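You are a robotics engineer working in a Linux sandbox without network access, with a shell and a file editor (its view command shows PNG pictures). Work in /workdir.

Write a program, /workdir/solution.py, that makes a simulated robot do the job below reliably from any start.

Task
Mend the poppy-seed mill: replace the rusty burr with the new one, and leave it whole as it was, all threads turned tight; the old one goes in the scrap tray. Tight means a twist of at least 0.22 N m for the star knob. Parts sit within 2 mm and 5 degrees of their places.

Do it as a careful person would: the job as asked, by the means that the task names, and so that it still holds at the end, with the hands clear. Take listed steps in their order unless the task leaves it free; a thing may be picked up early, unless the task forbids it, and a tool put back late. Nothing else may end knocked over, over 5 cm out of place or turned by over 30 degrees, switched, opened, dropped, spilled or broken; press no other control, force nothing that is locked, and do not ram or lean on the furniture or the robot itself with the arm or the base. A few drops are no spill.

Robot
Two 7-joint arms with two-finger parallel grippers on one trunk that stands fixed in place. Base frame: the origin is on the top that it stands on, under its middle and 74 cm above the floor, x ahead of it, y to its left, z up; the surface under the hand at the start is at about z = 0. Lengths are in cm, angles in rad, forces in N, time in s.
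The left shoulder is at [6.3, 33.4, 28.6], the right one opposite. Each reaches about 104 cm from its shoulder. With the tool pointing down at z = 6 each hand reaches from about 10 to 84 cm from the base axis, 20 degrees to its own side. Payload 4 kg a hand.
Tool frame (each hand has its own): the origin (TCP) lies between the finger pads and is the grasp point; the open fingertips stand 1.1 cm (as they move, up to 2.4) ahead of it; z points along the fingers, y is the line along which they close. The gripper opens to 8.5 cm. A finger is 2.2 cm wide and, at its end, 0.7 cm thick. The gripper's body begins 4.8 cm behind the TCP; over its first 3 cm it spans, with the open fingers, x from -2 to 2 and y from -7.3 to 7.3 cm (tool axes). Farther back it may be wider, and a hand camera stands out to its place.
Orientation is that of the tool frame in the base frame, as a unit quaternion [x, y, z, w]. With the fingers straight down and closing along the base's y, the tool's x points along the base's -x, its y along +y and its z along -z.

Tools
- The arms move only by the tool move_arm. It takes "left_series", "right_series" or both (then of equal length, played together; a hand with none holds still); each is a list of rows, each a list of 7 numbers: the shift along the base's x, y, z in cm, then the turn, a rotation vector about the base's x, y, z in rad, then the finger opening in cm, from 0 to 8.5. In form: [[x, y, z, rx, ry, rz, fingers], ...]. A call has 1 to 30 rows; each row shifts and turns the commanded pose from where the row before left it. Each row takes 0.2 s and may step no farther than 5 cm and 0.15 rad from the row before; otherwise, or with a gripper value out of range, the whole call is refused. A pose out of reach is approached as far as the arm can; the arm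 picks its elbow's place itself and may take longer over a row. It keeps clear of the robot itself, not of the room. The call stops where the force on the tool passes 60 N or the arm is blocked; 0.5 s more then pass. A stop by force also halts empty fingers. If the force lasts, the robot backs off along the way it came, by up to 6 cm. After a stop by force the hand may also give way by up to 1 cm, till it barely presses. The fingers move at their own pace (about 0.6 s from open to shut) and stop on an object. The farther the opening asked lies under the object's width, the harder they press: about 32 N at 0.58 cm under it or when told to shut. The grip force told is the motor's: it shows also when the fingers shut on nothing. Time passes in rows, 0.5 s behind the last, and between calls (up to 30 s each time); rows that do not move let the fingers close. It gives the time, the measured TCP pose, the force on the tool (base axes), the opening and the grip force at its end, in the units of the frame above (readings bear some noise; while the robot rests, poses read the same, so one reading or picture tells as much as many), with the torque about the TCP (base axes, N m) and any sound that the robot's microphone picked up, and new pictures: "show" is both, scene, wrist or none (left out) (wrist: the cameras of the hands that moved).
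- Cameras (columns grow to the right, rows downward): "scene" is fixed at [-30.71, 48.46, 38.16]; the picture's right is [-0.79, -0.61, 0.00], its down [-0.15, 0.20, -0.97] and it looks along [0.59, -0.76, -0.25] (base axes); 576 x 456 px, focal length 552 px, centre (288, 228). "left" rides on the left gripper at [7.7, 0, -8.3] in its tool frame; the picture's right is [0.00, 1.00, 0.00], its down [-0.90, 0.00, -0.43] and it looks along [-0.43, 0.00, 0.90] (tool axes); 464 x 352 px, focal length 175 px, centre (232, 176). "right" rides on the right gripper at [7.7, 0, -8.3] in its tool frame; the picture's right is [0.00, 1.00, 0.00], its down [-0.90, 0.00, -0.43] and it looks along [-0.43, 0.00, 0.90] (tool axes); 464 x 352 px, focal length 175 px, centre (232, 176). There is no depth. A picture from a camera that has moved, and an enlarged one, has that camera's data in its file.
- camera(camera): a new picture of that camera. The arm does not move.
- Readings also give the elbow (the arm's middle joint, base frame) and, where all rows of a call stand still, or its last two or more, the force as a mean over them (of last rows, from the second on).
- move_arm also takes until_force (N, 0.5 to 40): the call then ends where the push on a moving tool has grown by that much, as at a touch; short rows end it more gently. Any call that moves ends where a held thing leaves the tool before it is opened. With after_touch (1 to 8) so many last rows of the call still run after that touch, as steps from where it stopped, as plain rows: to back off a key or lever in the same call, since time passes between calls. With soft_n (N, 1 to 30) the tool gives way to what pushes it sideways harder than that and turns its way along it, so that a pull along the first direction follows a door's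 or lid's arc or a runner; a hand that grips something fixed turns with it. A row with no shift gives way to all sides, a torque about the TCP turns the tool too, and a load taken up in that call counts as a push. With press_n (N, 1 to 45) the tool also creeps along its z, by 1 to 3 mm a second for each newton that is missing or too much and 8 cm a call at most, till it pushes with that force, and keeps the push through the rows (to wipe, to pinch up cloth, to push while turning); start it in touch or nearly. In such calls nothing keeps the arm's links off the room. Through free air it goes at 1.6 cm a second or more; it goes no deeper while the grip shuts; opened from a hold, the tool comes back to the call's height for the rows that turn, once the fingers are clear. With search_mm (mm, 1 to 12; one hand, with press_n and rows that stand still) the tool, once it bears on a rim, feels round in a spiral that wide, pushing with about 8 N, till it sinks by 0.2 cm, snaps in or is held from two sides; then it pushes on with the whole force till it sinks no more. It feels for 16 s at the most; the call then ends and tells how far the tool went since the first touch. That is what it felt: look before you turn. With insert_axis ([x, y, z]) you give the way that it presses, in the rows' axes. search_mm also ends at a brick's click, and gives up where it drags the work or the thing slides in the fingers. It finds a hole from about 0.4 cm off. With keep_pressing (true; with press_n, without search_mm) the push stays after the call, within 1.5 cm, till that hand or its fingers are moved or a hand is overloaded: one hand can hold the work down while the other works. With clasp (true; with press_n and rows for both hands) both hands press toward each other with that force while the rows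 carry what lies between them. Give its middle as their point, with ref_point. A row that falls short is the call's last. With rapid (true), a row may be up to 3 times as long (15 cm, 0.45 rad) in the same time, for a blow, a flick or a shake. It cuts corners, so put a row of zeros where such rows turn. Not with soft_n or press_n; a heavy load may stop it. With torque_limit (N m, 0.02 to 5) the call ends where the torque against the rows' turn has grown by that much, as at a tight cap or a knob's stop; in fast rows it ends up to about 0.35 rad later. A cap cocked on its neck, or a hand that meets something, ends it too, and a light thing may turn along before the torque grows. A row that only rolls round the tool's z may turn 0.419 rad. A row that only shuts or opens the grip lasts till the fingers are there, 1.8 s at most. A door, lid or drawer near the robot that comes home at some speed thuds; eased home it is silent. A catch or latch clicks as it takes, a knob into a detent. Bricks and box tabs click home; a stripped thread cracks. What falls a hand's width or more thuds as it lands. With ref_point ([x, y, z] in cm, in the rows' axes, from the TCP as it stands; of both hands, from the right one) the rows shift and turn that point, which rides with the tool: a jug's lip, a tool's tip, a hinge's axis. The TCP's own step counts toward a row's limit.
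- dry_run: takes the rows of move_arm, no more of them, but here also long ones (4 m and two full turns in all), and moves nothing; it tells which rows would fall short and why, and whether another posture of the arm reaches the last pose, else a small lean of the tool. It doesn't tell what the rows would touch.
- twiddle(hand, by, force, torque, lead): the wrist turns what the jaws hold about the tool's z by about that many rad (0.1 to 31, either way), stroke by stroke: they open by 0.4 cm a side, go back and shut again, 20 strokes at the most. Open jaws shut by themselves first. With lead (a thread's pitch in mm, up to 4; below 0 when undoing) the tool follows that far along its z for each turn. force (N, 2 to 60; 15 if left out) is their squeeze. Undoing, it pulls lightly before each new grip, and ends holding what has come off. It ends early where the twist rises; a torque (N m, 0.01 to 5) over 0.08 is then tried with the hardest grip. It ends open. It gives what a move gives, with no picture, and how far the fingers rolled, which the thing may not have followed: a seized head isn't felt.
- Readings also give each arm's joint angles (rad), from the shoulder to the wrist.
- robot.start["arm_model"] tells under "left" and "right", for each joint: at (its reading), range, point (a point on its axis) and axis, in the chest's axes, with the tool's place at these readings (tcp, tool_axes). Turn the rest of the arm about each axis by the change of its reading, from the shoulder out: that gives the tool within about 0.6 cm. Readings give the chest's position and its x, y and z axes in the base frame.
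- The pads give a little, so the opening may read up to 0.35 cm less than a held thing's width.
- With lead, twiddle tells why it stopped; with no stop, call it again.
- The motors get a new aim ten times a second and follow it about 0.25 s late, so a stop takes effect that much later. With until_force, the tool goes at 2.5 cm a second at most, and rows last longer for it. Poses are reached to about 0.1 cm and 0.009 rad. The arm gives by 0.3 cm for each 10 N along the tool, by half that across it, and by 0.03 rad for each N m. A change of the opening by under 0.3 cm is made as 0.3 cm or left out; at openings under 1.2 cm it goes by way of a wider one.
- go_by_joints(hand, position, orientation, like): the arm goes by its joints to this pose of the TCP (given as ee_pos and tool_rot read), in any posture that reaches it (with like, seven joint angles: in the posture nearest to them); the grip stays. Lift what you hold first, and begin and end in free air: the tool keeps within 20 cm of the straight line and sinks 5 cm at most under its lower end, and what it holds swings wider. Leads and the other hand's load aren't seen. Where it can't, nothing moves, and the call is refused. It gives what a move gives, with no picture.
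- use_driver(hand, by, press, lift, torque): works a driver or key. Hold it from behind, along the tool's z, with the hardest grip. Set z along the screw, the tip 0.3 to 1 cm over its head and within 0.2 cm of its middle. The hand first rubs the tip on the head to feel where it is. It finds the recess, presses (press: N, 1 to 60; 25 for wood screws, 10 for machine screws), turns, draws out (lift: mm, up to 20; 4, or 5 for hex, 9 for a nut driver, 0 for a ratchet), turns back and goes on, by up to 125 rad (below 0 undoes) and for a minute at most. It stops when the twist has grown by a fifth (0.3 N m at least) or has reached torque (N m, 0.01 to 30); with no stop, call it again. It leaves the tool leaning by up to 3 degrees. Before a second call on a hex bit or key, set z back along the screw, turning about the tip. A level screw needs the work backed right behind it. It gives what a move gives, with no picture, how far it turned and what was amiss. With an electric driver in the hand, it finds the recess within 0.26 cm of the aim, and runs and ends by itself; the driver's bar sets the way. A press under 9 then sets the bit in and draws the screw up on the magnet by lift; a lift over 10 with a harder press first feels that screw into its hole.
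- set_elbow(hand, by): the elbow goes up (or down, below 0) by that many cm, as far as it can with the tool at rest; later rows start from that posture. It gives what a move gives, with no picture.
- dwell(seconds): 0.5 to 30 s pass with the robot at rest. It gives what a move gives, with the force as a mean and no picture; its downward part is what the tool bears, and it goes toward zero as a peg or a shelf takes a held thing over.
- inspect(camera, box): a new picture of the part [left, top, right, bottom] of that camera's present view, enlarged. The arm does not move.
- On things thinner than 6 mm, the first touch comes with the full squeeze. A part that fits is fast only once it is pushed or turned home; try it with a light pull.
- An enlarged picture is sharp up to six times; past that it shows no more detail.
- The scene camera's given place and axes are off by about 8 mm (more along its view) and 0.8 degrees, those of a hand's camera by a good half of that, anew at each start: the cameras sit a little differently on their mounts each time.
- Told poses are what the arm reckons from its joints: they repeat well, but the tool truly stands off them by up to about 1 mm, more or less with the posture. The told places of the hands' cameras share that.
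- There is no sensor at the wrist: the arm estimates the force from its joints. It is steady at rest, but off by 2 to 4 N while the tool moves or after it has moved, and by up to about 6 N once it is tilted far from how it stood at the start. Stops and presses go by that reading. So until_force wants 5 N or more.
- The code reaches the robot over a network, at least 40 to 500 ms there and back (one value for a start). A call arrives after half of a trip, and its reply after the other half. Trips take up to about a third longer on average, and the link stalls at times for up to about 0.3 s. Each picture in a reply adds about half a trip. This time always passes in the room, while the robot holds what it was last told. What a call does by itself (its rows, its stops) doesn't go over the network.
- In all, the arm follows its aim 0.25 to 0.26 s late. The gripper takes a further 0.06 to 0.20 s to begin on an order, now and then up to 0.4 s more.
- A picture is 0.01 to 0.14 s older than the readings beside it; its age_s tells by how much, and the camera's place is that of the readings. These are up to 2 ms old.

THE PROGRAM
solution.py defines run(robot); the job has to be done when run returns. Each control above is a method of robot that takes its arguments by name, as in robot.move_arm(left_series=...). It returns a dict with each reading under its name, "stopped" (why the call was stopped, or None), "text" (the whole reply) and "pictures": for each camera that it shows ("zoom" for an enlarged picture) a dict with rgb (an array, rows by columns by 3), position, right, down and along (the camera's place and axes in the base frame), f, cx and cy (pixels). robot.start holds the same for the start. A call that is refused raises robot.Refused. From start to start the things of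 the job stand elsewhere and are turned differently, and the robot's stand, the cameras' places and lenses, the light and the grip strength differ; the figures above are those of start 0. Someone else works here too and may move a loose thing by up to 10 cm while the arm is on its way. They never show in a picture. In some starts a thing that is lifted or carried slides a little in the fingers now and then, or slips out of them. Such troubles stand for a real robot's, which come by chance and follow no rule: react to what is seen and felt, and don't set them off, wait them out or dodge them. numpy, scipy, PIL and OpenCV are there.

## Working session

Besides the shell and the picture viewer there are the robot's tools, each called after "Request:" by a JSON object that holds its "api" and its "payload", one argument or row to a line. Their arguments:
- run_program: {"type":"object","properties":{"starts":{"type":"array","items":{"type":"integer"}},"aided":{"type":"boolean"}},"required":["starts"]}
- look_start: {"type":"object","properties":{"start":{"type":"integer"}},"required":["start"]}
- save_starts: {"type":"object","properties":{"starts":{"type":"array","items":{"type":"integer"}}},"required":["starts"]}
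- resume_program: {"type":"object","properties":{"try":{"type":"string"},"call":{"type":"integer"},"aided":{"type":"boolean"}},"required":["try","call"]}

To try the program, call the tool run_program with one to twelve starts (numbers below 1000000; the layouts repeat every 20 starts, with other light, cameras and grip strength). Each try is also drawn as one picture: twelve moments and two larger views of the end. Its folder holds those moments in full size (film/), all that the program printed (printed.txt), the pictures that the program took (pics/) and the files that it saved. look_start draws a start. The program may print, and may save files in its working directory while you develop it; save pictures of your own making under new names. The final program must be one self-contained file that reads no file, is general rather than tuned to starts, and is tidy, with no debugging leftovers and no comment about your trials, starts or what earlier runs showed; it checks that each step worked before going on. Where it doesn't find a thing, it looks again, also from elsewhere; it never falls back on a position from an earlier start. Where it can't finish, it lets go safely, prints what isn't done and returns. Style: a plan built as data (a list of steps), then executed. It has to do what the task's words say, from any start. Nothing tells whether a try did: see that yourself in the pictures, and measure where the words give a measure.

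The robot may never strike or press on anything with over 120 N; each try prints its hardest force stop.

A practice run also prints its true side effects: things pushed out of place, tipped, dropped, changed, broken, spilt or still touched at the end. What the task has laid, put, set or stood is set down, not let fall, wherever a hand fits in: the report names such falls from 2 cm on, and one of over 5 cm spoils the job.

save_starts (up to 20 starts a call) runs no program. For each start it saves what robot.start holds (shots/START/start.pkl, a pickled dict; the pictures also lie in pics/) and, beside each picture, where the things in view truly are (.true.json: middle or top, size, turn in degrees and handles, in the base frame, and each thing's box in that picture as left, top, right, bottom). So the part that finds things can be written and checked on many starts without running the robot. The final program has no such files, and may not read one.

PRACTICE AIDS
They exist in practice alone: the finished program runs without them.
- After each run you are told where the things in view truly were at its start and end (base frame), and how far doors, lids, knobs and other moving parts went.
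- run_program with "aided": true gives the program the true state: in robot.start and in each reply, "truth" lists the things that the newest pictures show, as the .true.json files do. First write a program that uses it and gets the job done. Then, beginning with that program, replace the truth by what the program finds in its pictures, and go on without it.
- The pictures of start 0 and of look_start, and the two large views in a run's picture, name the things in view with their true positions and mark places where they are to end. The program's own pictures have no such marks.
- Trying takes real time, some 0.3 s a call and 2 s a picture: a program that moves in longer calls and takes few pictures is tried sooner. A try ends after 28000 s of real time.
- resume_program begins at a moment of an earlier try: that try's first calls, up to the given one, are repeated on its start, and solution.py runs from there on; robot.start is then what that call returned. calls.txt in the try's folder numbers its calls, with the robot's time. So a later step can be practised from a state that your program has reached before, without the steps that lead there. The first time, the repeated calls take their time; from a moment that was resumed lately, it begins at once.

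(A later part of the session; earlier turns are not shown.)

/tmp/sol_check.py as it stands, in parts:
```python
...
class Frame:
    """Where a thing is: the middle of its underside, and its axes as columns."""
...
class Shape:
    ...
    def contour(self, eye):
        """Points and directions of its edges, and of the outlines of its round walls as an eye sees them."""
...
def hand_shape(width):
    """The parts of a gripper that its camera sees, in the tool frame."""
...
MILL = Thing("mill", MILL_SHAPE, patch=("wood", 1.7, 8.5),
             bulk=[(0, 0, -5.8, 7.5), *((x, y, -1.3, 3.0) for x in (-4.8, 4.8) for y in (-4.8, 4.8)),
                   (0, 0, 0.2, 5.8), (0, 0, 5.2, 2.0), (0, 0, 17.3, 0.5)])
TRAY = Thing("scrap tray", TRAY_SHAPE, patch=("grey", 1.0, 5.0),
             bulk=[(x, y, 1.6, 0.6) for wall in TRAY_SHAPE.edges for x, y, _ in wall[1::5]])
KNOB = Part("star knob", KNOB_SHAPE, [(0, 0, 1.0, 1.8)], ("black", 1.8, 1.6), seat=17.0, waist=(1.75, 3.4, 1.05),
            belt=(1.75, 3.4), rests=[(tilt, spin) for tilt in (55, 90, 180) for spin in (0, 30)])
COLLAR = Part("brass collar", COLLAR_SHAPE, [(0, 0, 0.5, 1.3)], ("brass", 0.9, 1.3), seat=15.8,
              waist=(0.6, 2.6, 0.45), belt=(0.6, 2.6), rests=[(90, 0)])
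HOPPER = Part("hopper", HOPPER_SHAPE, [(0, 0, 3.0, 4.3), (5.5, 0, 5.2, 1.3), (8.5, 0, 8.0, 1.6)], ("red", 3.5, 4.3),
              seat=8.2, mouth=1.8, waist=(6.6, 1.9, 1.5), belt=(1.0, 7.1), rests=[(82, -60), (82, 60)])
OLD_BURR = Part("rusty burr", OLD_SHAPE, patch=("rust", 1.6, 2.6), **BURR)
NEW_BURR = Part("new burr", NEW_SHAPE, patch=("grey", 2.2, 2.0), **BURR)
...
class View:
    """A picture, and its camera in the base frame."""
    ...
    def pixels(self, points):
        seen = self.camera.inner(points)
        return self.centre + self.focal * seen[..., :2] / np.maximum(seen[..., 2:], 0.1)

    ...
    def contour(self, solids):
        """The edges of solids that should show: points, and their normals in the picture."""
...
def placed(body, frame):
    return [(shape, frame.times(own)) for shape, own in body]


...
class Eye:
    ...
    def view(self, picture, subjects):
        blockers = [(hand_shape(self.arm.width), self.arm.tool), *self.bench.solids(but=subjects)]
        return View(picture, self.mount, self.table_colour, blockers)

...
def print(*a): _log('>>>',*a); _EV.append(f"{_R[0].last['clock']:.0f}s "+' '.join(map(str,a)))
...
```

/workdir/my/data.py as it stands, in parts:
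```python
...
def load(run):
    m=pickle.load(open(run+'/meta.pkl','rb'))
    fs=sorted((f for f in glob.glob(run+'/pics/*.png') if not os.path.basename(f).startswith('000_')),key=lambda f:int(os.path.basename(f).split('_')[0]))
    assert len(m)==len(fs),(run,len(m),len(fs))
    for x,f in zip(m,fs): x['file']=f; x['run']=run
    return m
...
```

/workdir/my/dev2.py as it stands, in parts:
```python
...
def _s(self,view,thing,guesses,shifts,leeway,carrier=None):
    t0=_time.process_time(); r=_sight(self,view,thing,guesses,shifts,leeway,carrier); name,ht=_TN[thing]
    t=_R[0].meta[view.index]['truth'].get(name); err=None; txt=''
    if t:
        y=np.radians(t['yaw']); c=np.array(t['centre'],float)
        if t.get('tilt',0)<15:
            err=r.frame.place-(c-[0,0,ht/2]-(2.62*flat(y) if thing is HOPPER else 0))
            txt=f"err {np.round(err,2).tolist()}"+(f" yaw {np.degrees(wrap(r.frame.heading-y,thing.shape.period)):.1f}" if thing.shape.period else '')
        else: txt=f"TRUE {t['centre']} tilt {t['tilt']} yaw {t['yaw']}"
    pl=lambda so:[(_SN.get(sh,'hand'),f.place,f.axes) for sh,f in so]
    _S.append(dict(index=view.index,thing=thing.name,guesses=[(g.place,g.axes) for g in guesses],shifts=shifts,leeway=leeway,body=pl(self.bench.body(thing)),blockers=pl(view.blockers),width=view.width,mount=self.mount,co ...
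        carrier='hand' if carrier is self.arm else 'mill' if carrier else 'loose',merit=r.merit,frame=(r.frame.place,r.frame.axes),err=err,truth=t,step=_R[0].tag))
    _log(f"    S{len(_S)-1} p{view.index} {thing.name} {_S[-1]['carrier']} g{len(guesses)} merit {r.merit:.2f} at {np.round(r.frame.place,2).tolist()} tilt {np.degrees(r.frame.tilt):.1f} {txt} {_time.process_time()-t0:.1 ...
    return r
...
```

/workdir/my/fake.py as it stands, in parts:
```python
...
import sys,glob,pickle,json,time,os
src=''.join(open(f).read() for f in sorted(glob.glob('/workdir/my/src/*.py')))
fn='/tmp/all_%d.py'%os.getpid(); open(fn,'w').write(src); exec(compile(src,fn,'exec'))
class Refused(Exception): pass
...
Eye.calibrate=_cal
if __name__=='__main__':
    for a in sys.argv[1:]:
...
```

Request:
{"api": "run_program", "payload": {
  "starts": [100,101,102,103,105,110],
  "aided": true
}}

```text
start 100: the program ran to its end; ended at 768 s after 256 calls; force stops 0; side effects: none; picture: runs/016_start100/film.png
truly, at the start (base frame, cm): poppy-seed mill base middle [32.5, -15.8, 8.9], turned -94.0 degrees; new burr middle [17.4, -24.9, 1.4], turned -127.0 degrees; hopper with crank middle [33.9, -18.0, 13.0], turned -59.0 degrees; brass collar middle [32.5, -15.8, 16.4], turned -94.0 degrees; star knob middle [32.5, -15.8, 18.2], turned -94.0 degrees; rusty burr middle [32.5, -15.8, 8.6], turned -94.0 degrees; scrap top [23.7, 5.1, 0.4], turned -65.0 degrees
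truly, at the end (base frame, cm): poppy-seed mill base middle [32.5, -15.8, 8.9], turned -94.0 degrees; new burr middle [32.5, -15.8, 8.6], turned -99.0 degrees; hopper with crank middle [33.8, -17.9, 13.0], turned -59.0 degrees; brass collar middle [32.5, -15.7, 16.4], turned -95.0 degrees; star knob middle [32.5, -15.8, 18.2], turned -102.0 degrees; rusty burr middle [23.7, 5.5, 1.8], turned -124.0 degrees; scrap top [23.7, 5.1, 0.4], turned -65.0 degrees; yeast trial stand middle [30.5, 54.0, 4.9], turned -90.0 degrees; red bung middle [30.5, 33.0, 1.3], turned -90.0 degrees; blue bung middle [37.5, 33.0, 1.3], turned -90.0 degrees; yellow bung middle [23.5, 33.0, 1.3], turned -90.0 degrees; leaflet middle [58.2, -31.1, 13.3], turned -84.0 degrees; yellow airlock cap middle [30.5, 26.0, 0.7], turned -90.0 degrees; red airlock cap middle [37.5, 26.0, 0.7], turned -90.0 degrees; blue airlock cap middle [23.5, 26.0, 0.7], turned -90.0 degrees
768s The mill is mended.

start 101: the program ran to its end; ended at 787 s after 269 calls; force stops 0; side effects: none; picture: runs/016_start101/film.png
truly, at the start (base frame, cm): poppy-seed mill base middle [27.3, -9.5, 8.9], turned -125.0 degrees; new burr middle [11.3, -15.8, 1.4], turned 104.0 degrees; hopper with crank middle [27.3, -12.1, 13.0], turned -90.0 degrees; brass collar middle [27.3, -9.5, 16.4], turned -125.0 degrees; star knob middle [27.3, -9.5, 18.2], turned -125.0 degrees; rusty burr middle [27.2, -9.5, 8.6], turned -125.0 degrees; scrap top [31.8, 12.4, 0.4], turned -52.0 degrees; leaflet middle [52.7, -38.6, 13.3], turned -84.0 degrees
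truly, at the end (base frame, cm): poppy-seed mill base middle [27.3, -9.5, 8.9], turned -125.0 degrees; new burr middle [27.3, -9.5, 8.6], turned 121.0 degrees; hopper with crank middle [27.2, -12.1, 13.0], turned -90.0 degrees; brass collar middle [27.3, -9.4, 16.4], turned -125.0 degrees; star knob middle [27.3, -9.5, 18.2], turned -158.0 degrees; rusty burr middle [31.8, 12.6, 1.8], turned -123.0 degrees; scrap top [31.8, 12.4, 0.4], turned -52.0 degrees; leaflet middle [52.7, -38.6, 13.3], turned -84.0 degrees; red bung middle [30.5, 38.0, 1.3], turned -90.0 degrees; blue bung middle [37.5, 38.0, 1.3], turned -90.0 degrees; yeast trial stand middle [30.5, 59.0, 4.9], turned -90.0 degrees; yellow airlock cap middle [30.5, 31.0, 0.7], turned -90.0 degrees; red airlock cap middle [37.5, 31.0, 0.7], turned -90.0 degrees
461s put the hopper back: it slipped out of the fingers
787s The mill is mended.

start 102: the program ran to its end; ended at 702 s after 234 calls; force stops 0; side effects: none; picture: runs/016_start102/film.png
truly, at the start (base frame, cm): poppy-seed mill base middle [16.4, -9.9, 8.9], turned -75.0 degrees; new burr middle [36.6, -8.4, 1.4], turned 106.0 degrees; hopper with crank middle [18.4, -11.6, 13.0], turned -40.0 degrees; star knob middle [16.4, -9.9, 18.2], turned -75.0 degrees; rusty burr middle [16.4, -9.9, 8.6], turned -75.0 degrees; scrap top [29.6, 14.0, 0.4], turned -115.0 degrees; leaflet middle [55.4, -21.2, 13.3], turned -90.0 degrees
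truly, at the end (base frame, cm): poppy-seed mill base middle [16.4, -9.9, 8.9], turned -75.0 degrees; new burr middle [36.6, -8.4, 1.4], turned 106.0 degrees; hopper with crank middle [34.1, -25.8, 4.8], turned -59.0 degrees; brass collar middle [44.3, -14.4, 0.6], turned 148.0 degrees; star knob middle [44.0, 10.0, 1.3], turned -75.0 degrees; rusty burr middle [42.8, 19.0, 1.4], turned -71.0 degrees; scrap top [29.6, 14.0, 0.4], turned -115.0 degrees; red bung middle [30.5, 38.0, 1.3], turned -90.0 degrees; blue bung middle [37.5, 38.0, 1.3], turned -90.0 degrees; yellow bung middle [23.5, 38.0, 1.3], turned -90.0 degrees; yeast trial stand middle [30.5, 59.0, 4.9], turned -90.0 degrees; yellow airlock cap middle [30.5, 31.0, 0.7], turned -90.0 degrees; red airlock cap middle [37.5, 31.0, 0.7], turned -90.0 degrees; blue airlock cap middle [23.5, 31.0, 0.7], turned -90.0 degrees
348s set the brass collar aside: it slipped out of the fingers
364s set the hopper aside: the hopper has moved
457s lay the rusty burr in the scrap tray: neither hand finds a way
502s lay the rusty burr in the scrap tray: neither hand finds a way
548s lay the rusty burr in the scrap tray: neither hand finds a way
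592s lay the rusty burr in the scrap tray: neither hand finds a way
636s lay the rusty burr in the scrap tray: neither hand finds a way
683s lay the rusty burr in the scrap tray: neither hand finds a way
702s Not done: lay the rusty burr in the scrap tray; seat the new burr; put the hopper back; put the brass collar back; start the star knob on its thread; turn the star knob tight; check that the rust

start 103: the program ran to its end; ended at 582 s after 208 calls; force stops 5, the hardest at 68 N; side effects: none; picture: runs/016_start103/film.png
truly, at the start (base frame, cm): poppy-seed mill base middle [37.0, 3.4, 8.9], turned -77.0 degrees; new burr middle [20.8, -23.8, 1.4], turned -132.0 degrees; hopper with crank middle [38.9, 1.6, 13.0], turned -42.0 degrees; brass collar middle [37.0, 3.4, 16.4], turned -77.0 degrees; star knob middle [37.0, 3.4, 18.2], turned -77.0 degrees; rusty burr middle [37.0, 3.4, 8.6], turned -77.0 degrees; scrap top [14.8, 2.5, 0.4], turned -5.0 degrees; leaflet middle [63.2, -22.3, 13.3], turned -94.0 degrees
truly, at the end (base frame, cm): poppy-seed mill base middle [37.0, 3.4, 8.9], turned -77.0 degrees; new burr middle [20.8, -23.8, 1.4], turned -132.0 degrees; hopper with crank middle [44.3, 18.7, 4.8], turned -30.0 degrees; brass collar middle [32.1, -17.0, 0.6], turned -77.0 degrees; star knob middle [26.9, -9.3, 1.3], turned -165.0 degrees; rusty burr middle [58.3, 11.8, 1.4], turned -112.0 degrees; scrap top [14.8, 2.5, 0.4], turned -5.0 degrees; red bung middle [30.5, 43.0, 1.3], turned -90.0 degrees; blue bung middle [37.5, 43.0, 1.3], turned -90.0 degrees; yellow bung middle [23.5, 43.0, 1.3], turned -90.0 degrees; yellow airlock cap middle [30.5, 36.0, 0.7], turned -90.0 degrees; red airlock cap middle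 [37.5, 36.0, 0.7], turned -90.0 degrees; blue airlock cap middle [23.5, 36.0, 0.7], turned -90.0 degrees; yeast trial stand middle [30.5, 64.0, 4.9], turned -90.0 degrees
truly, parts that move: stand mixer beater turns from 0 (shut) to 180 (open) degrees: 0 at the start, 0 to 0 on the way, 0 at the end
388s lay the rusty burr in the scrap tray: the left hand was stopped: stopped in row 23 (left hand): the force on the tool passed its limit at 68 N (the readings are from after the stop); the commande
421s lay the rusty burr in the scrap tray: the left hand was stopped: stopped in row 12 (left hand): the force on the tool passed its limit at 66 N (the readings are from after the stop); the commande
453s lay the rusty burr in the scrap tray: the left hand was stopped: it fell short
493s lay the rusty burr in the scrap tray: the left hand was stopped: stopped in row 10 (left hand): the force on the tool passed its limit at 64 N (the readings are from after the stop); the commande
524s lay the rusty burr in the scrap tray: the left hand was stopped: stopped in row 12 (left hand): the force on the tool passed its limit at 63 N (the readings are from after the stop); the commande
556s lay the rusty burr in the scrap tray: the left hand was stopped: stopped in row 12 (left hand): the force on the tool passed its limit at 62 N (the readings are from after the stop); the commande
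582s Not done: lay the rusty burr in the scrap tray; seat the new burr; put the hopper back; put the brass collar back; start the star knob on its thread; turn the star knob tight; check that the rust

start 105: the program ran to its end; ended at 922 s after 303 calls; force stops 0; side effects: none; picture: runs/016_start105/film.png
truly, at the start (base frame, cm): poppy-seed mill base middle [39.0, 9.7, 8.9], turned -113.0 degrees; new burr middle [11.7, 2.9, 1.4], turned -82.0 degrees; hopper with crank middle [39.6, 7.1, 13.0], turned -78.0 degrees; brass collar middle [39.0, 9.7, 16.4], turned -113.0 degrees; star knob middle [39.0, 9.7, 18.2], turned -113.0 degrees; rusty burr middle [39.0, 9.7, 8.6], turned -113.0 degrees; scrap top [19.5, 14.3, 0.4], turned -96.0 degrees; blue bung middle [32.5, 43.0, 1.3], turned -90.0 degrees; red airlock cap middle [32.5, 36.0, 0.7], turned -90.0 degrees; leaflet middle [53.0, -33.0, 13.3], turned -105.0 degrees; red bung middle [25.5, 43.0, 1.3], turned -90.0 degrees; yellow airlock cap middle [25.5, 36.0, 0.7], turned -90.0 degrees
truly, at the end (base frame, cm): poppy-seed mill base middle [38.9, 9.6, 8.9], turned -112.0 degrees; new burr middle [38.9, 9.6, 8.6], turned 124.0 degrees; hopper with crank middle [39.7, 7.2, 13.0], turned -70.0 degrees; brass collar middle [38.9, 9.7, 16.4], turned 177.0 degrees; star knob middle [38.9, 9.6, 18.2], turned 8.0 degrees; rusty burr middle [19.7, 14.5, 1.8], turned -51.0 degrees; scrap top [19.5, 14.3, 0.4], turned -96.0 degrees; blue bung middle [32.5, 43.0, 1.3], turned -90.0 degrees; red bung middle [25.5, 43.0, 1.3], turned -90.0 degrees; leaflet middle [53.0, -33.0, 13.3], turned -105.0 degrees; red airlock cap middle [32.5, 36.0, 0.7], turned -90.0 degrees; yellow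 airlock cap middle [25.5, 36.0, 0.7], turned -90.0 degrees; yellow bung middle [18.5, 43.0, 1.3], turned -90.0 degrees; blue airlock cap middle [18.5, 36.0, 0.7], turned -90.0 degrees; yeast trial stand middle [25.5, 64.0, 4.9], turned -90.0 degrees
483s seat the new burr: the new burr doesn't drop over the hexagon
527s seat the new burr: it slipped out of the fingers
922s The mill is mended.

start 110: the program ran to its end; ended at 680 s after 250 calls; force stops 0; side effects: none; picture: runs/016_start110/film.png
truly, at the start (base frame, cm): poppy-seed mill base middle [20.9, -5.5, 8.9], turned -57.0 degrees; new burr middle [29.2, -28.3, 1.4], turned -173.0 degrees; hopper with crank middle [23.3, -6.5, 13.0], turned -22.0 degrees; brass collar middle [20.9, -5.5, 16.4], turned -57.0 degrees; star knob middle [20.9, -5.5, 18.2], turned -57.0 degrees; rusty burr middle [20.9, -5.5, 8.6], turned -57.0 degrees; scrap top [23.9, 13.4, 0.4], turned -90.0 degrees; leaflet middle [46.7, -16.4, 13.3], turned -90.0 degrees
truly, at the end (base frame, cm): poppy-seed mill base middle [20.9, -5.5, 8.9], turned -57.0 degrees; new burr middle [29.2, -28.3, 1.4], turned -173.0 degrees; hopper with crank middle [59.3, 13.8, 4.8], turned -30.0 degrees; brass collar middle [46.0, 19.1, 0.6], turned -87.0 degrees; star knob middle [38.9, 17.0, 1.3], turned 63.0 degrees; rusty burr middle [20.6, 15.5, 2.3], turned 168.0 degrees; scrap top [22.5, 14.8, 0.4], turned -78.0 degrees; red bung middle [30.5, 43.0, 1.3], turned -90.0 degrees; yellow bung middle [23.5, 43.0, 1.3], turned -90.0 degrees; yellow airlock cap middle [30.5, 36.0, 0.7], turned -90.0 degrees; red airlock cap middle [37.5, 36.0, 0.7], turned -90.0 degrees; blue airlock cap middle [23.5, 36.0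, 0.7], turned -90.0 degrees; yeast trial stand middle [30.5, 64.0, 4.9], turned -90.0 degrees
393s lay the rusty burr in the scrap tray: the left hand finds no way
444s lay the rusty burr in the scrap tray: the scrap tray doesn't show where it should
504s lay the rusty burr in the scrap tray: the left hand finds no way
547s lay the rusty burr in the scrap tray: it slipped out of the fingers
606s lay the rusty burr in the scrap tray: the rusty burr doesn't touch down where it should
661s lay the rusty burr in the scrap tray: it slipped out of the fingers
680s Not done: lay the rusty burr in the scrap tray; seat the new burr; put the hopper back; put the brass collar back; start the star knob on its thread; turn the star knob tight; check that the rust
```

```bash
cd /workdir; cat > my/stat.py <<'E'
import sys,pickle,glob,collections,numpy as np
A=collections.defaultdict(list)
for r in sys.argv[1:]:
    for k,s in enumerate(pickle.load(open(r+'/sights.pkl','rb'))):
        if s['err'] is not None: A[(s['thing'],s['carrier'],s['cal'])].append((s['merit'],*s['err'],r[-3:],k))
for key in sorted(A):
    a=np.array([x[:4] for x in A[key]]); lat=np.hypot(a[:,1],a[:,2]); ok=lat<1.5
    if ok.any(): print(key,ok.sum(),'merit',np.percentile(a[ok,0],[0,10,50]).round(2),'lat',np.percentile(lat[ok],[50,90,100]).round(2),'z',np.percentile(a[ok,3],[0,50,100]).round(2),'low',[(x[4],x[5],round(x[0],2)) for x,o in zip(A[key],ok) if o and x[0]<.4][:4],'FALSE',sorted([(round(x[0],2),x[4],x[5]) for x,o in zip(A[key],ok) if not o])[-3:])
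E
mv my/stat.py my/st.py; python3 my/st.py runs/016_*; grep -h CAL runs/016_*/log.txt
```

```text
('brass collar', 'hand', True) 14 merit [0.86 0.89 0.91] lat [0.04 0.09 0.1 ] z [-0.04  0.04  0.12] low [] FALSE []
('brass collar', 'loose', True) 12 merit [0.67 0.71 0.89] lat [0.06 0.12 0.3 ] z [-0.   -0.    0.01] low [] FALSE [(np.float64(0.19), '102', 38), (np.float64(0.23), '102', 39), (np.float64(0.27), '102', 37)]
('brass collar', 'mill', True) 9 merit [0.78 0.82 0.89] lat [0.05 0.09 0.11] z [0.02 0.08 0.2 ] low [] FALSE [(np.float64(0.15), '102', 35)]
('hopper', 'hand', True) 15 merit [0.68 0.83 0.86] lat [0.09 0.15 0.15] z [-0.07  0.03  0.54] low [] FALSE []
('hopper', 'loose', True) 15 merit [0.79 0.85 0.88] lat [0.06 0.12 0.15] z [-0.01  0.    0.01] low [] FALSE []
('hopper', 'mill', False) 6 merit [0.71 0.71 0.72] lat [0.5  0.64 0.64] z [-0.1   0.48  1.04] low [] FALSE []
('hopper', 'mill', True) 10 merit [0.54 0.55 0.73] lat [0.08 0.2  0.45] z [-0.06  0.14  0.87] low [] FALSE [(np.float64(0.06), '101', 50)]
('mill', 'loose', False) 42 merit [0.42 0.47 0.67] lat [0.56 0.76 0.87] z [-0.67 -0.09  0.75] low [] FALSE [(np.float64(0.33), '100', 0), (np.float64(0.41), '102', 21), (np.float64(0.47), '101', 1)]
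('mill', 'loose', True) 68 merit [0.43 0.54 0.75] lat [0.08 0.18 0.41] z [-0.01  0.    0.01] low [] FALSE [(np.float64(0.15), '102', 26), (np.float64(0.27), '102', 47), (np.float64(0.35), '102', 24)]
('new burr', 'hand', True) 11 merit [0.83 0.89 0.91] lat [0.11 0.17 0.18] z [-0.08 -0.02  0.03] low [] FALSE []
('new burr', 'loose', False) 7 merit [0.23 0.52 0.78] lat [0.48 0.94 1.32] z [-0.08  0.09  0.52] low [('101', 6, np.float64(0.23))] FALSE [(np.float64(0.62), '101', 7), (np.float64(0.62), '103', 13), (np.float64(0.63), '100', 15)]
('new burr', 'loose', True) 9 merit [0.79 0.8  0.85] lat [0.11 0.14 0.14] z [-0.    0.    0.01] low [] FALSE []
('new burr', 'mill', True) 5 merit [0.56 0.67 0.9 ] lat [0.18 0.19 0.2 ] z [-0.    0.05  0.78] low [] FALSE [(np.float64(0.19), '105', 38)]
('rusty burr', 'hand', True) 16 merit [0.59 0.83 0.87] lat [0.06 0.09 0.11] z [-0.08  0.02  0.32] low [] FALSE []
('rusty burr', 'loose', True) 42 merit [0.45 0.64 0.85] lat [0.08 0.11 0.13] z [-2.2   0.    1.23] low [] FALSE []
('rusty burr', 'mill', True) 6 merit [0.8  0.8  0.82] lat [0.09 0.17 0.2 ] z [-0.01  0.02  0.3 ] low [] FALSE [(np.float64(0.17), '103', 45), (np.float64(0.19), '110', 41)]
('scrap tray', 'loose', False) 7 merit [0.42 0.42 0.61] lat [0.63 1.18 1.43] z [-0.57 -0.08  0.84] low [] FALSE [(np.float64(0.44), '100', 5), (np.float64(0.55), '103', 5), (np.float64(0.58), '102', 5)]
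('scrap tray', 'loose', True) 8 merit [0.  0.  0.6] lat [0.41 0.63 0.83] z [-0.  0.  0.] low [('110', 36, 0.0), ('110', 59, 0.0)] FALSE [(np.float64(0.4), '110', 38), (np.float64(0.43), '110', 60), (np.float64(0.86), '110', 39)]
('star knob', 'hand', True) 12 merit [0.81 0.83 0.86] lat [0.05 0.11 0.13] z [-0.06  0.04  0.24] low [] FALSE []
('star knob', 'loose', True) 12 merit [0.68 0.73 0.81] lat [0.07 0.1  0.1 ] z [-0.05 -0.05 -0.04] low [] FALSE []
('star knob', 'mill', False) 6 merit [0.42 0.46 0.73] lat [0.47 0.47 0.48] z [-0.55 -0.02  0.2 ] low [] FALSE []
('star knob', 'mill', True) 15 merit [0.78 0.82 0.84] lat [0.05 0.08 0.11] z [-0.    0.07  0.34] low [] FALSE []
CAL left 4 [-0.3   0.11 -0.07] [-0.02  0.03 -0.14]
CAL left 4 [-0.36  0.3   0.68] [-0.19  0.38 -0.58]
CAL left 4 [-0.04 -0.74 -0.16] [-0.78  0.72  0.46]
CAL left 4 [ 0.37 -0.02 -0.03] [0.24 0.46 0.19]
CAL right 4 [ 0.19  0.1  -0.08] [ 0.15 -0.33  0.13]
CAL left 4 [-0.27 -0.03 -0.66] [ 0.12 -0.31 -0.26]
```

```bash
cd /workdir; awk '/===== lay the rusty/{f=1} f' runs/016_start103/log.txt | head -42 | cut -c1-230
```

```text
===== lay the rusty burr in the scrap tray
    route l 2 (np.float64(1.4), [37.0, 3.8, 22.7, -1.8, 0.7], 'cruise', 23, False) 0.5s
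    route l 2 (np.float64(1.4), [37.0, 3.8, 22.7, -1.8, 0.7], 'cruise', 23, False) 0.5s
  #93 364.4 move l  -> [37.15, 3.78, 22.69] h-105 l41 F[0.0, 1.3, 1.0] Tz-0.04 w7.72/0 q[0.4, 0.4, 0.2, 2.0, -0.9, 1.1, 2.2]  
    S35 p41 mill loose g1 merit 0.76 at [36.9, 3.37, -0.0] tilt 0.1 err [-0.1, -0.03, -0.0] yaw -32.0 0.2s
    S36 p42 rusty burr mill g1 merit 0.86 at [36.92, 3.38, 7.19] tilt 0.0 err [-0.08, -0.02, -0.01] 0.1s
  #96 365.6 move l  -> [37.15, 3.8, 22.66] h-105 l41 F[0.9, 2.9, 0.9] Tz-0.1 w7.72/0 q[0.4, 0.4, 0.2, 2.0, -0.9, 1.1, 2.2]  
  #97 371.8 move l {'until_force': 12} -> [37.13, 3.77, 8.95] h-105 l41 F[-2.1, 2.6, 2.7] Tz0.19 w7.72/0 q[0.4, 0.7, 0.2, 2.1, -1.2, 0.9, 2.7]  
  #98 372.5 move l  -> [37.12, 3.77, 8.96] h-105 l41 F[-2.1, 2.5, 2.7] Tz0.19 w7.72/0 q[0.4, 0.7, 0.2, 2.1, -1.2, 0.9, 2.7]  
  #99 373.2 move l  -> [37.09, 3.74, 9.01] h-105 l41 F[-1.2, 1.2, -0.5] Tz0.12 w7.72/0 q[0.4, 0.7, 0.2, 2.1, -1.2, 0.9, 2.7]  
  #100 374.0 move l  -> [37.06, 3.77, 8.98] h-105 l41 F[-1.6, 1.4, -0.8] Tz0.15 w7.72/0 q[0.4, 0.7, 0.2, 2.1, -1.2, 0.9, 2.7]  
  #101 374.7 move l  -> [36.94, 3.81, 9.03] h-105 l41 F[-0.4, -0.1, -0.2] Tz-0.03 w7.72/0 q[0.4, 0.7, 0.2, 2.1, -1.2, 0.9, 2.7]  
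  #102 376.4 move l  -> [37.02, 3.79, 9.1] h-105 l41 F[-1.3, 0.8, -0.7] Tz0.14 w5.61/33 q[0.4, 0.7, 0.2, 2.1, -1.2, 0.9, 2.6]  
  #103 382.5 move l {'until_force': 15} -> [37.01, 3.73, 22.78] h-105 l41 F[-0.9, 1.0, -3.3] Tz-0.1 w5.61/34 q[0.4, 0.4, 0.2, 2.0, -0.9, 1.1, 2.2]  
    route l 1 (np.float64(1.23), [79.8, 11.2, 9.2, -0.5, 0.7], 'cruise', 27, False) 0.1s
  #104 388.1 move l  -> [80.42, 11.16, 15.99] h-29 l45 F[-1.6, 2.5, -0.3] Tz-0.24 w5.61/33 q[0.4, 0.8, 0.4, 1.4, -1.3, 0.4, 1.4] stopped in row 23 (left hand): the force on the tool passed its limit at 68 N (the readings are from 
>>> lay the rusty burr in the scrap tray: the left hand was stopped: stopped in row 23 (left hand): the force on the tool passed its limit at 68 N (the readings are from after the stop); the commanded pose is now the measured one
    route l 1 (np.float64(1.0), [58.1, 12.4, 8.8, -2.1, 0.7], 'cruise', 16, False) 0.2s
  #105 392.4 move l  -> [58.18, 12.35, 8.65] h-120 l41 F[-1.1, 0.6, -4.3] Tz0.08 w5.61/33 q[0.1, 1.0, 0.2, 1.1, -0.8, 1.5, 2.4]  {'stops so far': '1, the hardest at 68 N'}
    S37 p43 rusty burr hand g1 merit 0.83 at [57.97, 12.03, 6.79] tilt 1.0 err [-0.03, 0.03, -0.01] 0.1s
  #107 393.4 move l  -> [58.15, 12.3, 8.68] h-120 l40 F[-1.3, 0.6, -5.1] Tz0.07 w5.61/34 q[0.1, 1.0, 0.2, 1.1, -0.7, 1.4, 2.4]  {'stops so far': '1, the hardest at 68 N'}
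  #108 396.1 move l {'until_force': 8} -> [58.12, 12.23, 3.28] h-120 l40 F[-1.5, 1.0, -2.3] Tz0.08 w5.61/34 q[0.1, 1.1, 0.2, 1.1, -0.8, 1.4, 2.4]  {'stops so far': '1, the hardest at 68 N'}
  #109 398.9 move l {'until_force': 6} -> [58.17, 12.33, 2.26] h-120 l40 F[-0.1, -0.5, -1.5] Tz0.02 w5.61/34 q[0.1, 1.1, 0.1, 1.1, -0.8, 1.3, 2.4] stopped in row 11 (left hand): the force on the tool changed by as much as was aske
  #110 399.8 move l  -> [58.18, 12.33, 2.28] h-120 l40 F[-0.1, -1.5, 0.8] Tz-0.06 w7.13/0 q[0.1, 1.1, 0.1, 1.1, -0.8, 1.3, 2.4]  {'stops so far': '1, the hardest at 68 N'}
  #111 401.4 move l  -> [58.15, 12.29, 8.84] h-120 l40 F[-1.9, 0.9, -0.2] Tz0.14 w7.13/0 q[0.1, 1.0, 0.1, 1.1, -0.7, 1.4, 2.3]  {'stops so far': '1, the hardest at 68 N'}
    S38 p44 rusty burr loose g1 merit 0.86 at [58.07, 12.01, 0.0] tilt 0.0 err [-0.03, 0.01, 0.0] 0.1s
    route l 2 (np.float64(1.83), [58.3, 12.4, 9.3, -2.1, 0.7], 'cruise', 9, False) 0.4s
    route l 2 None 1.6s
    route l 2 (np.float64(1.83), [58.3, 12.4, 9.3, -2.1, 0.7], 'cruise', 9, False) 0.4s
  #113 405.1 move l  -> [58.3, 12.33, 9.23] h-120 l41 F[-1.0, 0.9, 0.2] Tz0.03 w7.72/0 q[0.1, 1.0, 0.1, 1.1, -0.7, 1.5, 2.3]  {'stops so far': '1, the hardest at 68 N'}
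    S39 p45 rusty burr loose g1 merit 0.87 at [58.06, 12.01, -0.0] tilt 0.0 err [-0.04, 0.01, -0.0] 0.1s
  #115 406.1 move l  -> [58.3, 12.35, 9.23] h-120 l41 F[-1.1, 1.0, 0.1] Tz0.03 w7.72/0 q[0.1, 1.0, 0.1, 1.1, -0.7, 1.5, 2.3]  {'stops so far': '1, the hardest at 68 N'}
  #116 409.4 move l {'until_force': 12} -> [58.25, 12.3, 2.18] h-120 l41 F[-1.5, 1.6, 1.0] Tz0.18 w7.72/0 q[0.1, 1.2, 0.1, 1.1, -0.7, 1.4, 2.4]  {'stops so far': '1, the hardest at 68 N'}
    S40 p46 rusty burr loose g1 merit 0.89 at [58.08, 12.02, -0.0] tilt 0.0 err [-0.02, 0.02, -0.0] 0.1s
  #118 410.3 move l  -> [58.26, 12.3, 2.22] h-120 l41 F[-1.5, 1.5, 0.9] Tz0.18 w7.72/0 q[0.1, 1.2, 0.1, 1.1, -0.7, 1.4, 2.4]  {'stops so far': '1, the hardest at 68 N'}
  #119 411.3 move l  -> [58.35, 12.42, 2.23] h-120 l41 F[-1.0, -0.3, 1.0] Tz0.06 w7.75/0 q[0.1, 1.2, 0.1, 1.1, -0.7, 1.4, 2.4]  {'stops so far': '1, the hardest at 68 N'}
  #120 412.0 move l  -> [58.24, 12.32, 2.22] h-120 l41 F[-1.3, -0.2, 0.3] Tz0.1 w7.72/0 q[0.1, 1.1, 0.1, 1.1, -0.7, 1.4, 2.4]  {'stops so far': '1, the hardest at 68 N'}
  #121 412.8 move l  -> [58.32, 12.38, 2.25] h-120 l41 F[-1.9, 1.6, 0.9] Tz0.17 w7.75/0 q[0.1, 1.1, 0.1, 1.1, -0.7, 1.4, 2.4]  {'stops so far': '1, the hardest at 68 N'}
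  #122 414.4 move l  -> [58.33, 12.4, 2.3] h-120 l41 F[-0.6, 1.8, 0.8] Tz0.14 w5.61/34 q[0.1, 1.1, 0.1, 1.1, -0.7, 1.4, 2.4]  {'stops so far': '1, the hardest at 68 N'}
  #123 417.8 move l {'until_force': 15} -> [58.34, 12.35, 9.29] h-120 l41 F[-2.5, 0.8, -4.1] Tz0.1 w5.61/34 q[0.1, 1.0, 0.1, 1.1, -0.7, 1.4, 2.3]  {'stops so far': '1, the hardest at 68 N'}
    route l 1 (np.float64(0.89), [79.9, 11.4, 9.7, -0.8, 0.7], 'cruise', 10, False) 0.2s
  #124 421.2 move l  -> [76.23, 10.71, 9.54] h-45 l40 F[-1.1, 2.3, -2.9] Tz-0.2 w5.61/34 q[0.3, 0.9, 0.3, 1.4, -1.2, 0.7, 1.6] stopped in row 12 (left hand): the force on the tool passed its limit at 66 N (the readings are from af
```

```bash
cd /workdir; cat > my/sv.py <<'E'
"""sight viewer/replayer: python3 my/sv.py out.png cols run:k ..."""
import sys,glob,pickle,os,functools
sys.path.insert(0,'/workdir/my'); from data import load,pic
_src=''.join(open(f).read() for f in sorted(glob.glob('/workdir/my/src/*.py')))
_fn='/tmp/all_%d.py'%os.getpid(); open(_fn,'w').write(_src); exec(compile(_src,_fn,'exec'))
from PIL import Image
TH={t.name:t for t in(MILL,TRAY,KNOB,COLLAR,HOPPER,OLD_BURR,NEW_BURR)}
@functools.cache
def rundata(r): return load(r),pickle.load(open(r+'/sights.pkl','rb'))
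def rpath(r): return r if '/' in r else sorted(glob.glob(f'/workdir/runs/*_start{r}' if '_' not in r else f"/workdir/runs/{r.split('_')[0]}_start{r.split('_')[1]}"))[-1]
def solids(l,width): return [(hand_shape(width) if n=='hand' else TH[n].shape,Frame(p,a)) for n,p,a in l]
def getsight(r,k):
    m,S=rundata(rpath(r)); s=S[k]; x=m[s['index']]
    v=View(pic(x),s['mount'],s['colour'],solids(s['blockers'],s['width']))
    return s,x,v,solids(s['body'],0)
def draw(view,so,col=(0,255,0),img=None,k=1):
    if img is None: img=np.clip(view.smooth,0,255).astype(np.uint8).copy()
    p,n=view.contour(so)
    for u in view.pixels(p): cv2.circle(img,tuple(np.round(u*16).astype(int).tolist()),14,col,-1,cv2.LINE_AA,4)
    return img
def grid(imgs,out,cols=4):
    h=max(i.shape[0] for i in imgs); w=max(i.shape[1] for i in imgs); rows=(len(imgs)+cols-1)//cols
    W=np.zeros((rows*h,cols*w,3),np.uint8)
    for k,i in enumerate(imgs): W[k//cols*h:k//cols*h+i.shape[0],k%cols*w:k%cols*w+i.shape[1]]=i
    Image.fromarray(W).save(out)
def label(img,t): cv2.putText(img,t,(4,16),0,0.5,(255,255,0),1,cv2.LINE_AA); return img
if __name__=='__main__':
    ims=[]
    for a in sys.argv[3:]:
        r,k=a.split(':'); s,x,v,body=getsight(r,int(k))
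        ims.append(label(draw(v,placed(body,Frame(*s['frame']))),f"{a} {s['thing']} {s['merit']:.2f} {np.round(s['frame'][0],1)}"))
    grid(ims,sys.argv[1],int(sys.argv[2]))
E
for s in 100 101 102 103 105 110; do echo $s; awk '/===== unscrew/{exit} /^    S/' runs/016_start$s/log.txt | cut -c5-125; done
```

```text
100
S0 p3 mill loose g9 merit 0.33 at [83.38, -4.69, -0.15] tilt 0.1 err [50.88, 11.11, -0.15] yaw -1.3 0.1s
S1 p4 mill loose g9 merit 0.20 at [30.05, 53.2, -0.23] tilt 0.2 err [-2.45, 69.0, -0.23] yaw 10.1 0.7s
S2 p5 mill loose g9 merit 0.90 at [32.12, -15.93, -0.15] tilt 1.0 err [-0.38, -0.13, -0.15] yaw -0.1 0.2s
S3 p7 scrap tray loose g18 merit 0.42 at [23.67, 5.62, -0.13] tilt 0.0 err [-0.03, 0.52, -0.13] yaw -5.3 0.5s
S4 p8 scrap tray loose g18 merit 0.00 at [12.0, 69.5, 0.0] tilt 0.0 err [-11.7, 64.4, 0.0] yaw -25.0 0.2s
S5 p9 scrap tray loose g18 merit 0.44 at [-2.68, -2.67, 0.01] tilt 0.2 err [-26.38, -7.77, 0.01] yaw 64.7 0.5s
S6 p10 scrap tray loose g18 merit 0.00 at [-10.0, 69.5, 0.0] tilt 0.0 err [-33.7, 64.4, 0.0] yaw -25.0 0.2s
S7 p12 scrap tray loose g18 merit 0.61 at [23.8, 5.72, -0.4] tilt 0.2 err [0.1, 0.62, -0.4] yaw -2.3 0.5s
S8 p14 new burr loose g1 merit 0.14 at [43.96, 36.34, -0.01] tilt 0.0 err [26.56, 61.24, -0.01] 0.1s
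S9 p14 new burr loose g49 merit 0.00 at [42.48, 35.0, 2.79] tilt 133.0 err [25.08, 59.9, 2.79] 0.5s
S10 p15 new burr loose g1 merit 0.24 at [49.16, -12.42, -0.03] tilt 0.0 err [31.76, 12.48, -0.03] 0.1s
S11 p15 new burr loose g49 merit 0.42 at [48.88, -12.29, 2.78] tilt 90.2 err [31.48, 12.61, 2.78] 1.2s
S12 p16 new burr loose g1 merit 0.11 at [62.16, -11.55, -0.02] tilt 0.1 err [44.76, 13.35, -0.02] 0.1s
S13 p16 new burr loose g49 merit 0.23 at [59.75, -11.52, 2.74] tilt 139.9 err [42.35, 13.38, 2.74] 1.1s
S14 p17 new burr loose g1 merit 0.19 at [24.67, 9.66, 0.4] tilt 0.1 err [7.27, 34.56, 0.4] 0.1s
S15 p17 new burr loose g49 merit 0.63 at [23.5, 8.42, 3.35] tilt 94.5 err [6.1, 33.32, 3.35] 1.1s
S16 p19 new burr loose g1 merit 0.79 at [17.44, -24.42, 0.09] tilt 0.2 err [0.04, 0.48, 0.09] 0.1s
S17 p20 mill loose g1 merit 0.50 at [32.26, -15.79, -0.09] tilt 0.2 err [-0.24, 0.01, -0.09] yaw -0.1 0.3s
S18 p22 mill loose g9 merit 0.44 at [32.16, -15.79, -0.12] tilt 0.3 err [-0.34, 0.01, -0.12] yaw -43.0 0.9s
S19 p23 mill loose g9 merit 0.18 at [64.42, -15.39, -0.3] tilt 0.2 err [31.92, 0.41, -0.3] yaw 14.6 0.5s
S20 p24 hopper mill g36 merit 0.71 at [32.22, -15.82, 8.1] tilt 0.1 err [-0.33, -0.07, -0.1] yaw -0.1 0.8s
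S21 p25 star knob mill g6 merit 0.72 at [32.22, -15.81, 16.94] tilt 0.0 err [-0.28, -0.01, -0.01] yaw 0.0 0.2s
101
S0 p3 mill loose g9 merit 0.13 at [30.69, 49.97, 0.16] tilt 0.2 err [3.39, 59.47, 0.16] yaw 39.8 0.8s
S1 p4 mill loose g9 merit 0.47 at [83.38, -3.0, 0.04] tilt 0.1 err [56.08, 6.5, 0.04] yaw 38.5 0.1s
S2 p5 mill loose g9 merit 0.79 at [26.78, -10.06, 0.75] tilt 0.5 err [-0.52, -0.56, 0.75] yaw -0.9 0.5s
S3 p7 scrap tray loose g18 merit 0.71 at [32.19, 12.16, 0.04] tilt 0.1 err [0.39, -0.24, 0.04] yaw -1.0 0.4s
S4 p9 new burr loose g1 merit 0.00 at [45.0, 34.0, 0.0] tilt 0.0 err [33.7, 49.8, 0.0] 0.0s
S5 p9 new burr loose g49 merit 0.00 at [43.98, 34.0, 2.79] tilt 133.0 err [32.68, 49.8, 2.79] 0.4s
S6 p10 new burr loose g1 merit 0.23 at [10.92, -14.54, -0.01] tilt 0.0 err [-0.38, 1.26, -0.01] 0.1s
S7 p10 new burr loose g49 merit 0.62 at [9.02, -13.86, 2.92] tilt 93.1 err [-2.28, 1.94, 2.92] 0.7s
S8 p11 new burr loose g1 merit 0.11 at [3.62, 2.28, 0.02] tilt 0.0 err [-7.68, 18.08, 0.02] 0.1s
S9 p11 new burr loose g49 merit 0.33 at [4.18, 1.69, 2.65] tilt 88.8 err [-7.12, 17.49, 2.65] 0.9s
S10 p12 new burr loose g1 merit 0.07 at [7.35, 31.81, -0.02] tilt 0.0 err [-3.95, 47.61, -0.02] 0.1s
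S11 p12 new burr loose g49 merit 0.23 at [8.55, 31.68, 2.88] tilt 133.6 err [-2.75, 47.48, 2.88] 0.9s
S12 p14 new burr loose g1 merit 0.72 at [11.75, -15.95, 0.09] tilt 0.1 err [0.45, -0.15, 0.09] 0.1s
S13 p15 mill loose g1 merit 0.51 at [27.17, -9.95, 0.63] tilt 0.6 err [-0.13, -0.45, 0.63] yaw -0.6 0.3s
S14 p17 mill loose g9 merit 0.45 at [27.06, -9.98, 0.57] tilt 0.5 err [-0.24, -0.48, 0.57] yaw 44.1 0.8s
S15 p18 mill loose g9 merit 0.17 at [59.49, -29.27, 0.03] tilt 0.2 err [32.19, -19.77, 0.03] yaw -19.8 0.5s
S16 p19 hopper mill g36 merit 0.73 at [27.09, -9.89, 8.82] tilt 0.1 err [-0.21, -0.41, 0.62] yaw -0.3 0.8s
S17 p20 star knob mill g6 merit 0.49 at [27.18, -9.96, 16.61] tilt 0.1 err [-0.12, -0.46, -0.34] yaw -1.6 0.2s
102
S0 p3 mill loose g9 merit 0.00 at [32.5, 67.5, 0.0] tilt 0.0 err [16.1, 77.4, 0.0] yaw 30.0 0.3s
S1 p4 mill loose g9 merit 0.16 at [31.2, 50.56, -0.13] tilt 0.1 err [14.8, 60.46, -0.13] yaw -28.3 0.8s
S2 p5 mill loose g9 merit 0.75 at [16.89, -9.56, 0.36] tilt 1.0 err [0.49, 0.34, 0.36] yaw -1.3 0.5s
S3 p7 scrap tray loose g18 merit 0.42 at [30.74, 14.86, -0.57] tilt 0.2 err [1.14, 0.86, -0.57] yaw 1.0 0.5s
S4 p8 scrap tray loose g18 merit 0.34 at [6.59, 33.72, 0.09] tilt 0.1 err [-23.01, 19.72, 0.09] yaw -86.1 0.4s
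S5 p9 scrap tray loose g18 merit 0.58 at [-1.59, -1.01, 0.42] tilt 0.3 err [-31.19, -15.01, 0.42] yaw -65.6 0.5s
S6 p11 new burr loose g1 merit 0.78 at [37.15, -8.35, 0.52] tilt 0.7 err [0.55, 0.05, 0.52] 0.1s
S7 p12 mill loose g1 merit 0.55 at [17.0, -9.92, 0.19] tilt 1.2 err [0.6, -0.02, 0.19] yaw 0.0 0.3s
S8 p14 mill loose g9 merit 0.60 at [16.94, -9.93, 0.23] tilt 1.2 err [0.54, -0.03, 0.23] yaw 30.8 0.9s
S9 p15 hopper mill g36 merit 0.78 at [16.92, -9.79, 9.24] tilt 0.1 err [0.53, 0.12, 1.04] yaw -0.0 0.8s
S10 p16 star knob mill g6 merit 0.42 at [16.87, -9.81, 17.15] tilt 0.2 err [0.47, 0.09, 0.2] yaw -15.2 0.2s
103
S0 p3 mill loose g9 merit 0.27 at [33.98, 57.84, 0.03] tilt 0.0 err [-3.02, 54.44, 0.03] yaw 24.2 0.6s
S1 p4 mill loose g9 merit 0.73 at [37.63, 3.69, 0.03] tilt 0.3 err [0.63, 0.29, 0.03] yaw -28.7 1.0s
S2 p6 scrap tray loose g18 merit 0.53 at [15.71, 2.97, -0.08] tilt 0.3 err [0.91, 0.47, -0.08] yaw 4.0 0.4s
S3 p7 scrap tray loose g18 merit 0.38 at [6.31, 33.59, -0.04] tilt 0.1 err [-8.49, 31.09, -0.04] yaw -17.8 0.4s
S4 p8 scrap tray loose g18 merit 0.43 at [-1.45, -4.32, -0.11] tilt 0.2 err [-16.25, -6.82, -0.11] yaw 5.1 0.4s
S5 p9 scrap tray loose g18 merit 0.55 at [80.22, 11.05, 0.03] tilt 0.4 err [65.42, 8.55, 0.03] yaw -85.7 0.4s
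S6 p11 new burr loose g1 merit 0.00 at [16.5, 69.5, 0.0] tilt 0.0 err [-4.3, 93.3, 0.0] 0.0s
S7 p11 new burr loose g49 merit 0.00 at [15.48, 69.5, 2.79] tilt 133.0 err [-5.32, 93.3, 2.79] 0.3s
S8 p12 new burr loose g1 merit 0.00 at [40.5, 69.5, 0.0] tilt 0.0 err [19.7, 93.3, 0.0] 0.0s
S9 p12 new burr loose g49 merit 0.00 at [39.48, 69.5, 2.79] tilt 133.0 err [18.68, 93.3, 2.79] 0.3s
S10 p13 new burr loose g1 merit 0.00 at [47.0, 35.5, 0.0] tilt 0.0 err [26.2, 59.3, 0.0] 0.0s
S11 p13 new burr loose g49 merit 0.00 at [45.98, 35.5, 2.79] tilt 133.0 err [25.18, 59.3, 2.79] 0.4s
S12 p14 new burr loose g1 merit 0.18 at [57.83, -2.69, -0.03] tilt 0.1 err [37.03, 21.11, -0.03] 0.1s
S13 p14 new burr loose g49 merit 0.62 at [57.02, -4.2, 2.81] tilt 94.2 err [36.22, 19.6, 2.81] 1.1s
S14 p16 new burr loose g1 merit 0.80 at [20.17, -23.54, -0.03] tilt 0.2 err [-0.63, 0.26, -0.03] 0.1s
S15 p17 mill loose g1 merit 0.62 at [37.56, 3.57, -0.03] tilt 0.4 err [0.56, 0.17, -0.03] yaw -30.0 0.3s
S16 p18 hopper mill g36 merit 0.72 at [37.55, 3.57, 9.01] tilt 0.2 err [0.6, 0.22, 0.81] yaw -0.5 0.8s
S17 p19 star knob mill g6 merit 0.77 at [37.46, 3.5, 16.97] tilt 0.2 err [0.46, 0.1, 0.02] yaw 0.3 0.2s
105
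S0 p3 mill loose g9 merit 0.16 at [80.13, 1.89, 0.08] tilt 0.3 err [41.13, -7.81, 0.08] yaw 28.1 0.1s
S1 p4 mill loose g9 merit 0.22 at [24.21, 56.26, -0.04] tilt 0.2 err [-14.79, 46.56, -0.04] yaw 15.8 0.5s
S2 p5 mill loose g9 merit 0.69 at [38.73, 9.5, -0.4] tilt 0.3 err [-0.27, -0.2, -0.4] yaw 29.5 0.8s
S3 p7 scrap tray loose g18 merit 0.79 at [19.72, 14.27, 0.34] tilt 0.2 err [0.22, -0.03, 0.34] yaw -0.4 0.4s
S4 p9 new burr loose g1 merit 0.78 at [11.51, 2.67, -0.08] tilt 0.3 err [-0.19, -0.23, -0.08] 0.1s
S5 p10 mill loose g1 merit 0.56 at [39.15, 9.56, -0.11] tilt 0.4 err [0.15, -0.14, -0.11] yaw 29.9 0.3s
S6 p11 hopper mill g36 merit 0.71 at [39.11, 9.56, 8.45] tilt 0.1 err [0.05, -0.1, 0.25] yaw 0.1 0.8s
S7 p12 star knob mill g6 merit 0.75 at [39.03, 9.64, 16.91] tilt 0.2 err [0.03, -0.06, -0.04] yaw 0.5 0.2s
110
S0 p3 mill loose g9 merit 0.29 at [82.35, 9.33, -0.26] tilt 0.2 err [61.45, 14.83, -0.26] yaw -27.9 0.2s
S1 p4 mill loose g9 merit 0.21 at [32.69, 57.4, -0.09] tilt 0.1 err [11.79, 62.9, -0.09] yaw 5.9 0.6s
S2 p5 mill loose g9 merit 0.72 at [20.23, -5.04, -0.59] tilt 0.5 err [-0.67, 0.46, -0.59] yaw 7.0 0.9s
S3 p7 scrap tray loose g18 merit 0.87 at [23.52, 14.14, 0.84] tilt 0.1 err [-0.38, 0.74, 0.84] yaw -0.1 0.4s
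S4 p9 new burr loose g1 merit 0.25 at [-9.37, 27.98, -0.0] tilt 0.1 err [-38.57, 56.28, -0.0] 0.1s
S5 p9 new burr loose g49 merit 0.33 at [-10.47, 26.0, 2.91] tilt 90.9 err [-39.67, 54.3, 2.91] 0.9s
S6 p10 new burr loose g1 merit 0.00 at [38.0, 69.5, 0.0] tilt 0.0 err [8.8, 97.8, 0.0] 0.0s
S7 p10 new burr loose g49 merit 0.00 at [36.98, 69.5, 2.79] tilt 133.0 err [7.78, 97.8, 2.79] 0.3s
S8 p11 new burr loose g1 merit 0.21 at [39.13, 3.28, -0.02] tilt 0.0 err [9.93, 31.58, -0.02] 0.1s
S9 p11 new burr loose g49 merit 0.56 at [38.64, 0.94, 3.17] tilt 96.1 err [9.44, 29.24, 3.17] 0.9s
S10 p12 new burr loose g1 merit 0.00 at [43.5, 36.0, 0.0] tilt 0.0 err [14.3, 64.3, 0.0] 0.0s
S11 p12 new burr loose g49 merit 0.02 at [44.25, 33.41, 2.78] tilt 87.7 err [15.05, 61.71, 2.78] 0.5s
S12 p14 new burr loose g1 merit 0.84 at [28.75, -28.33, 0.46] tilt 0.1 err [-0.45, -0.03, 0.46] 0.1s
S13 p15 mill loose g1 merit 0.70 at [20.56, -5.03, -0.61] tilt 0.4 err [-0.34, 0.47, -0.61] yaw -0.2 0.3s
S14 p16 hopper mill g36 merit 0.81 at [20.4, -5.08, 8.54] tilt 0.1 err [-0.47, 0.44, 0.34] yaw -0.3 0.8s
S15 p17 star knob mill g6 merit 0.84 at [20.59, -5.15, 16.4] tilt 0.2 err [-0.31, 0.35, -0.55] yaw -0.3 0.2s
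```

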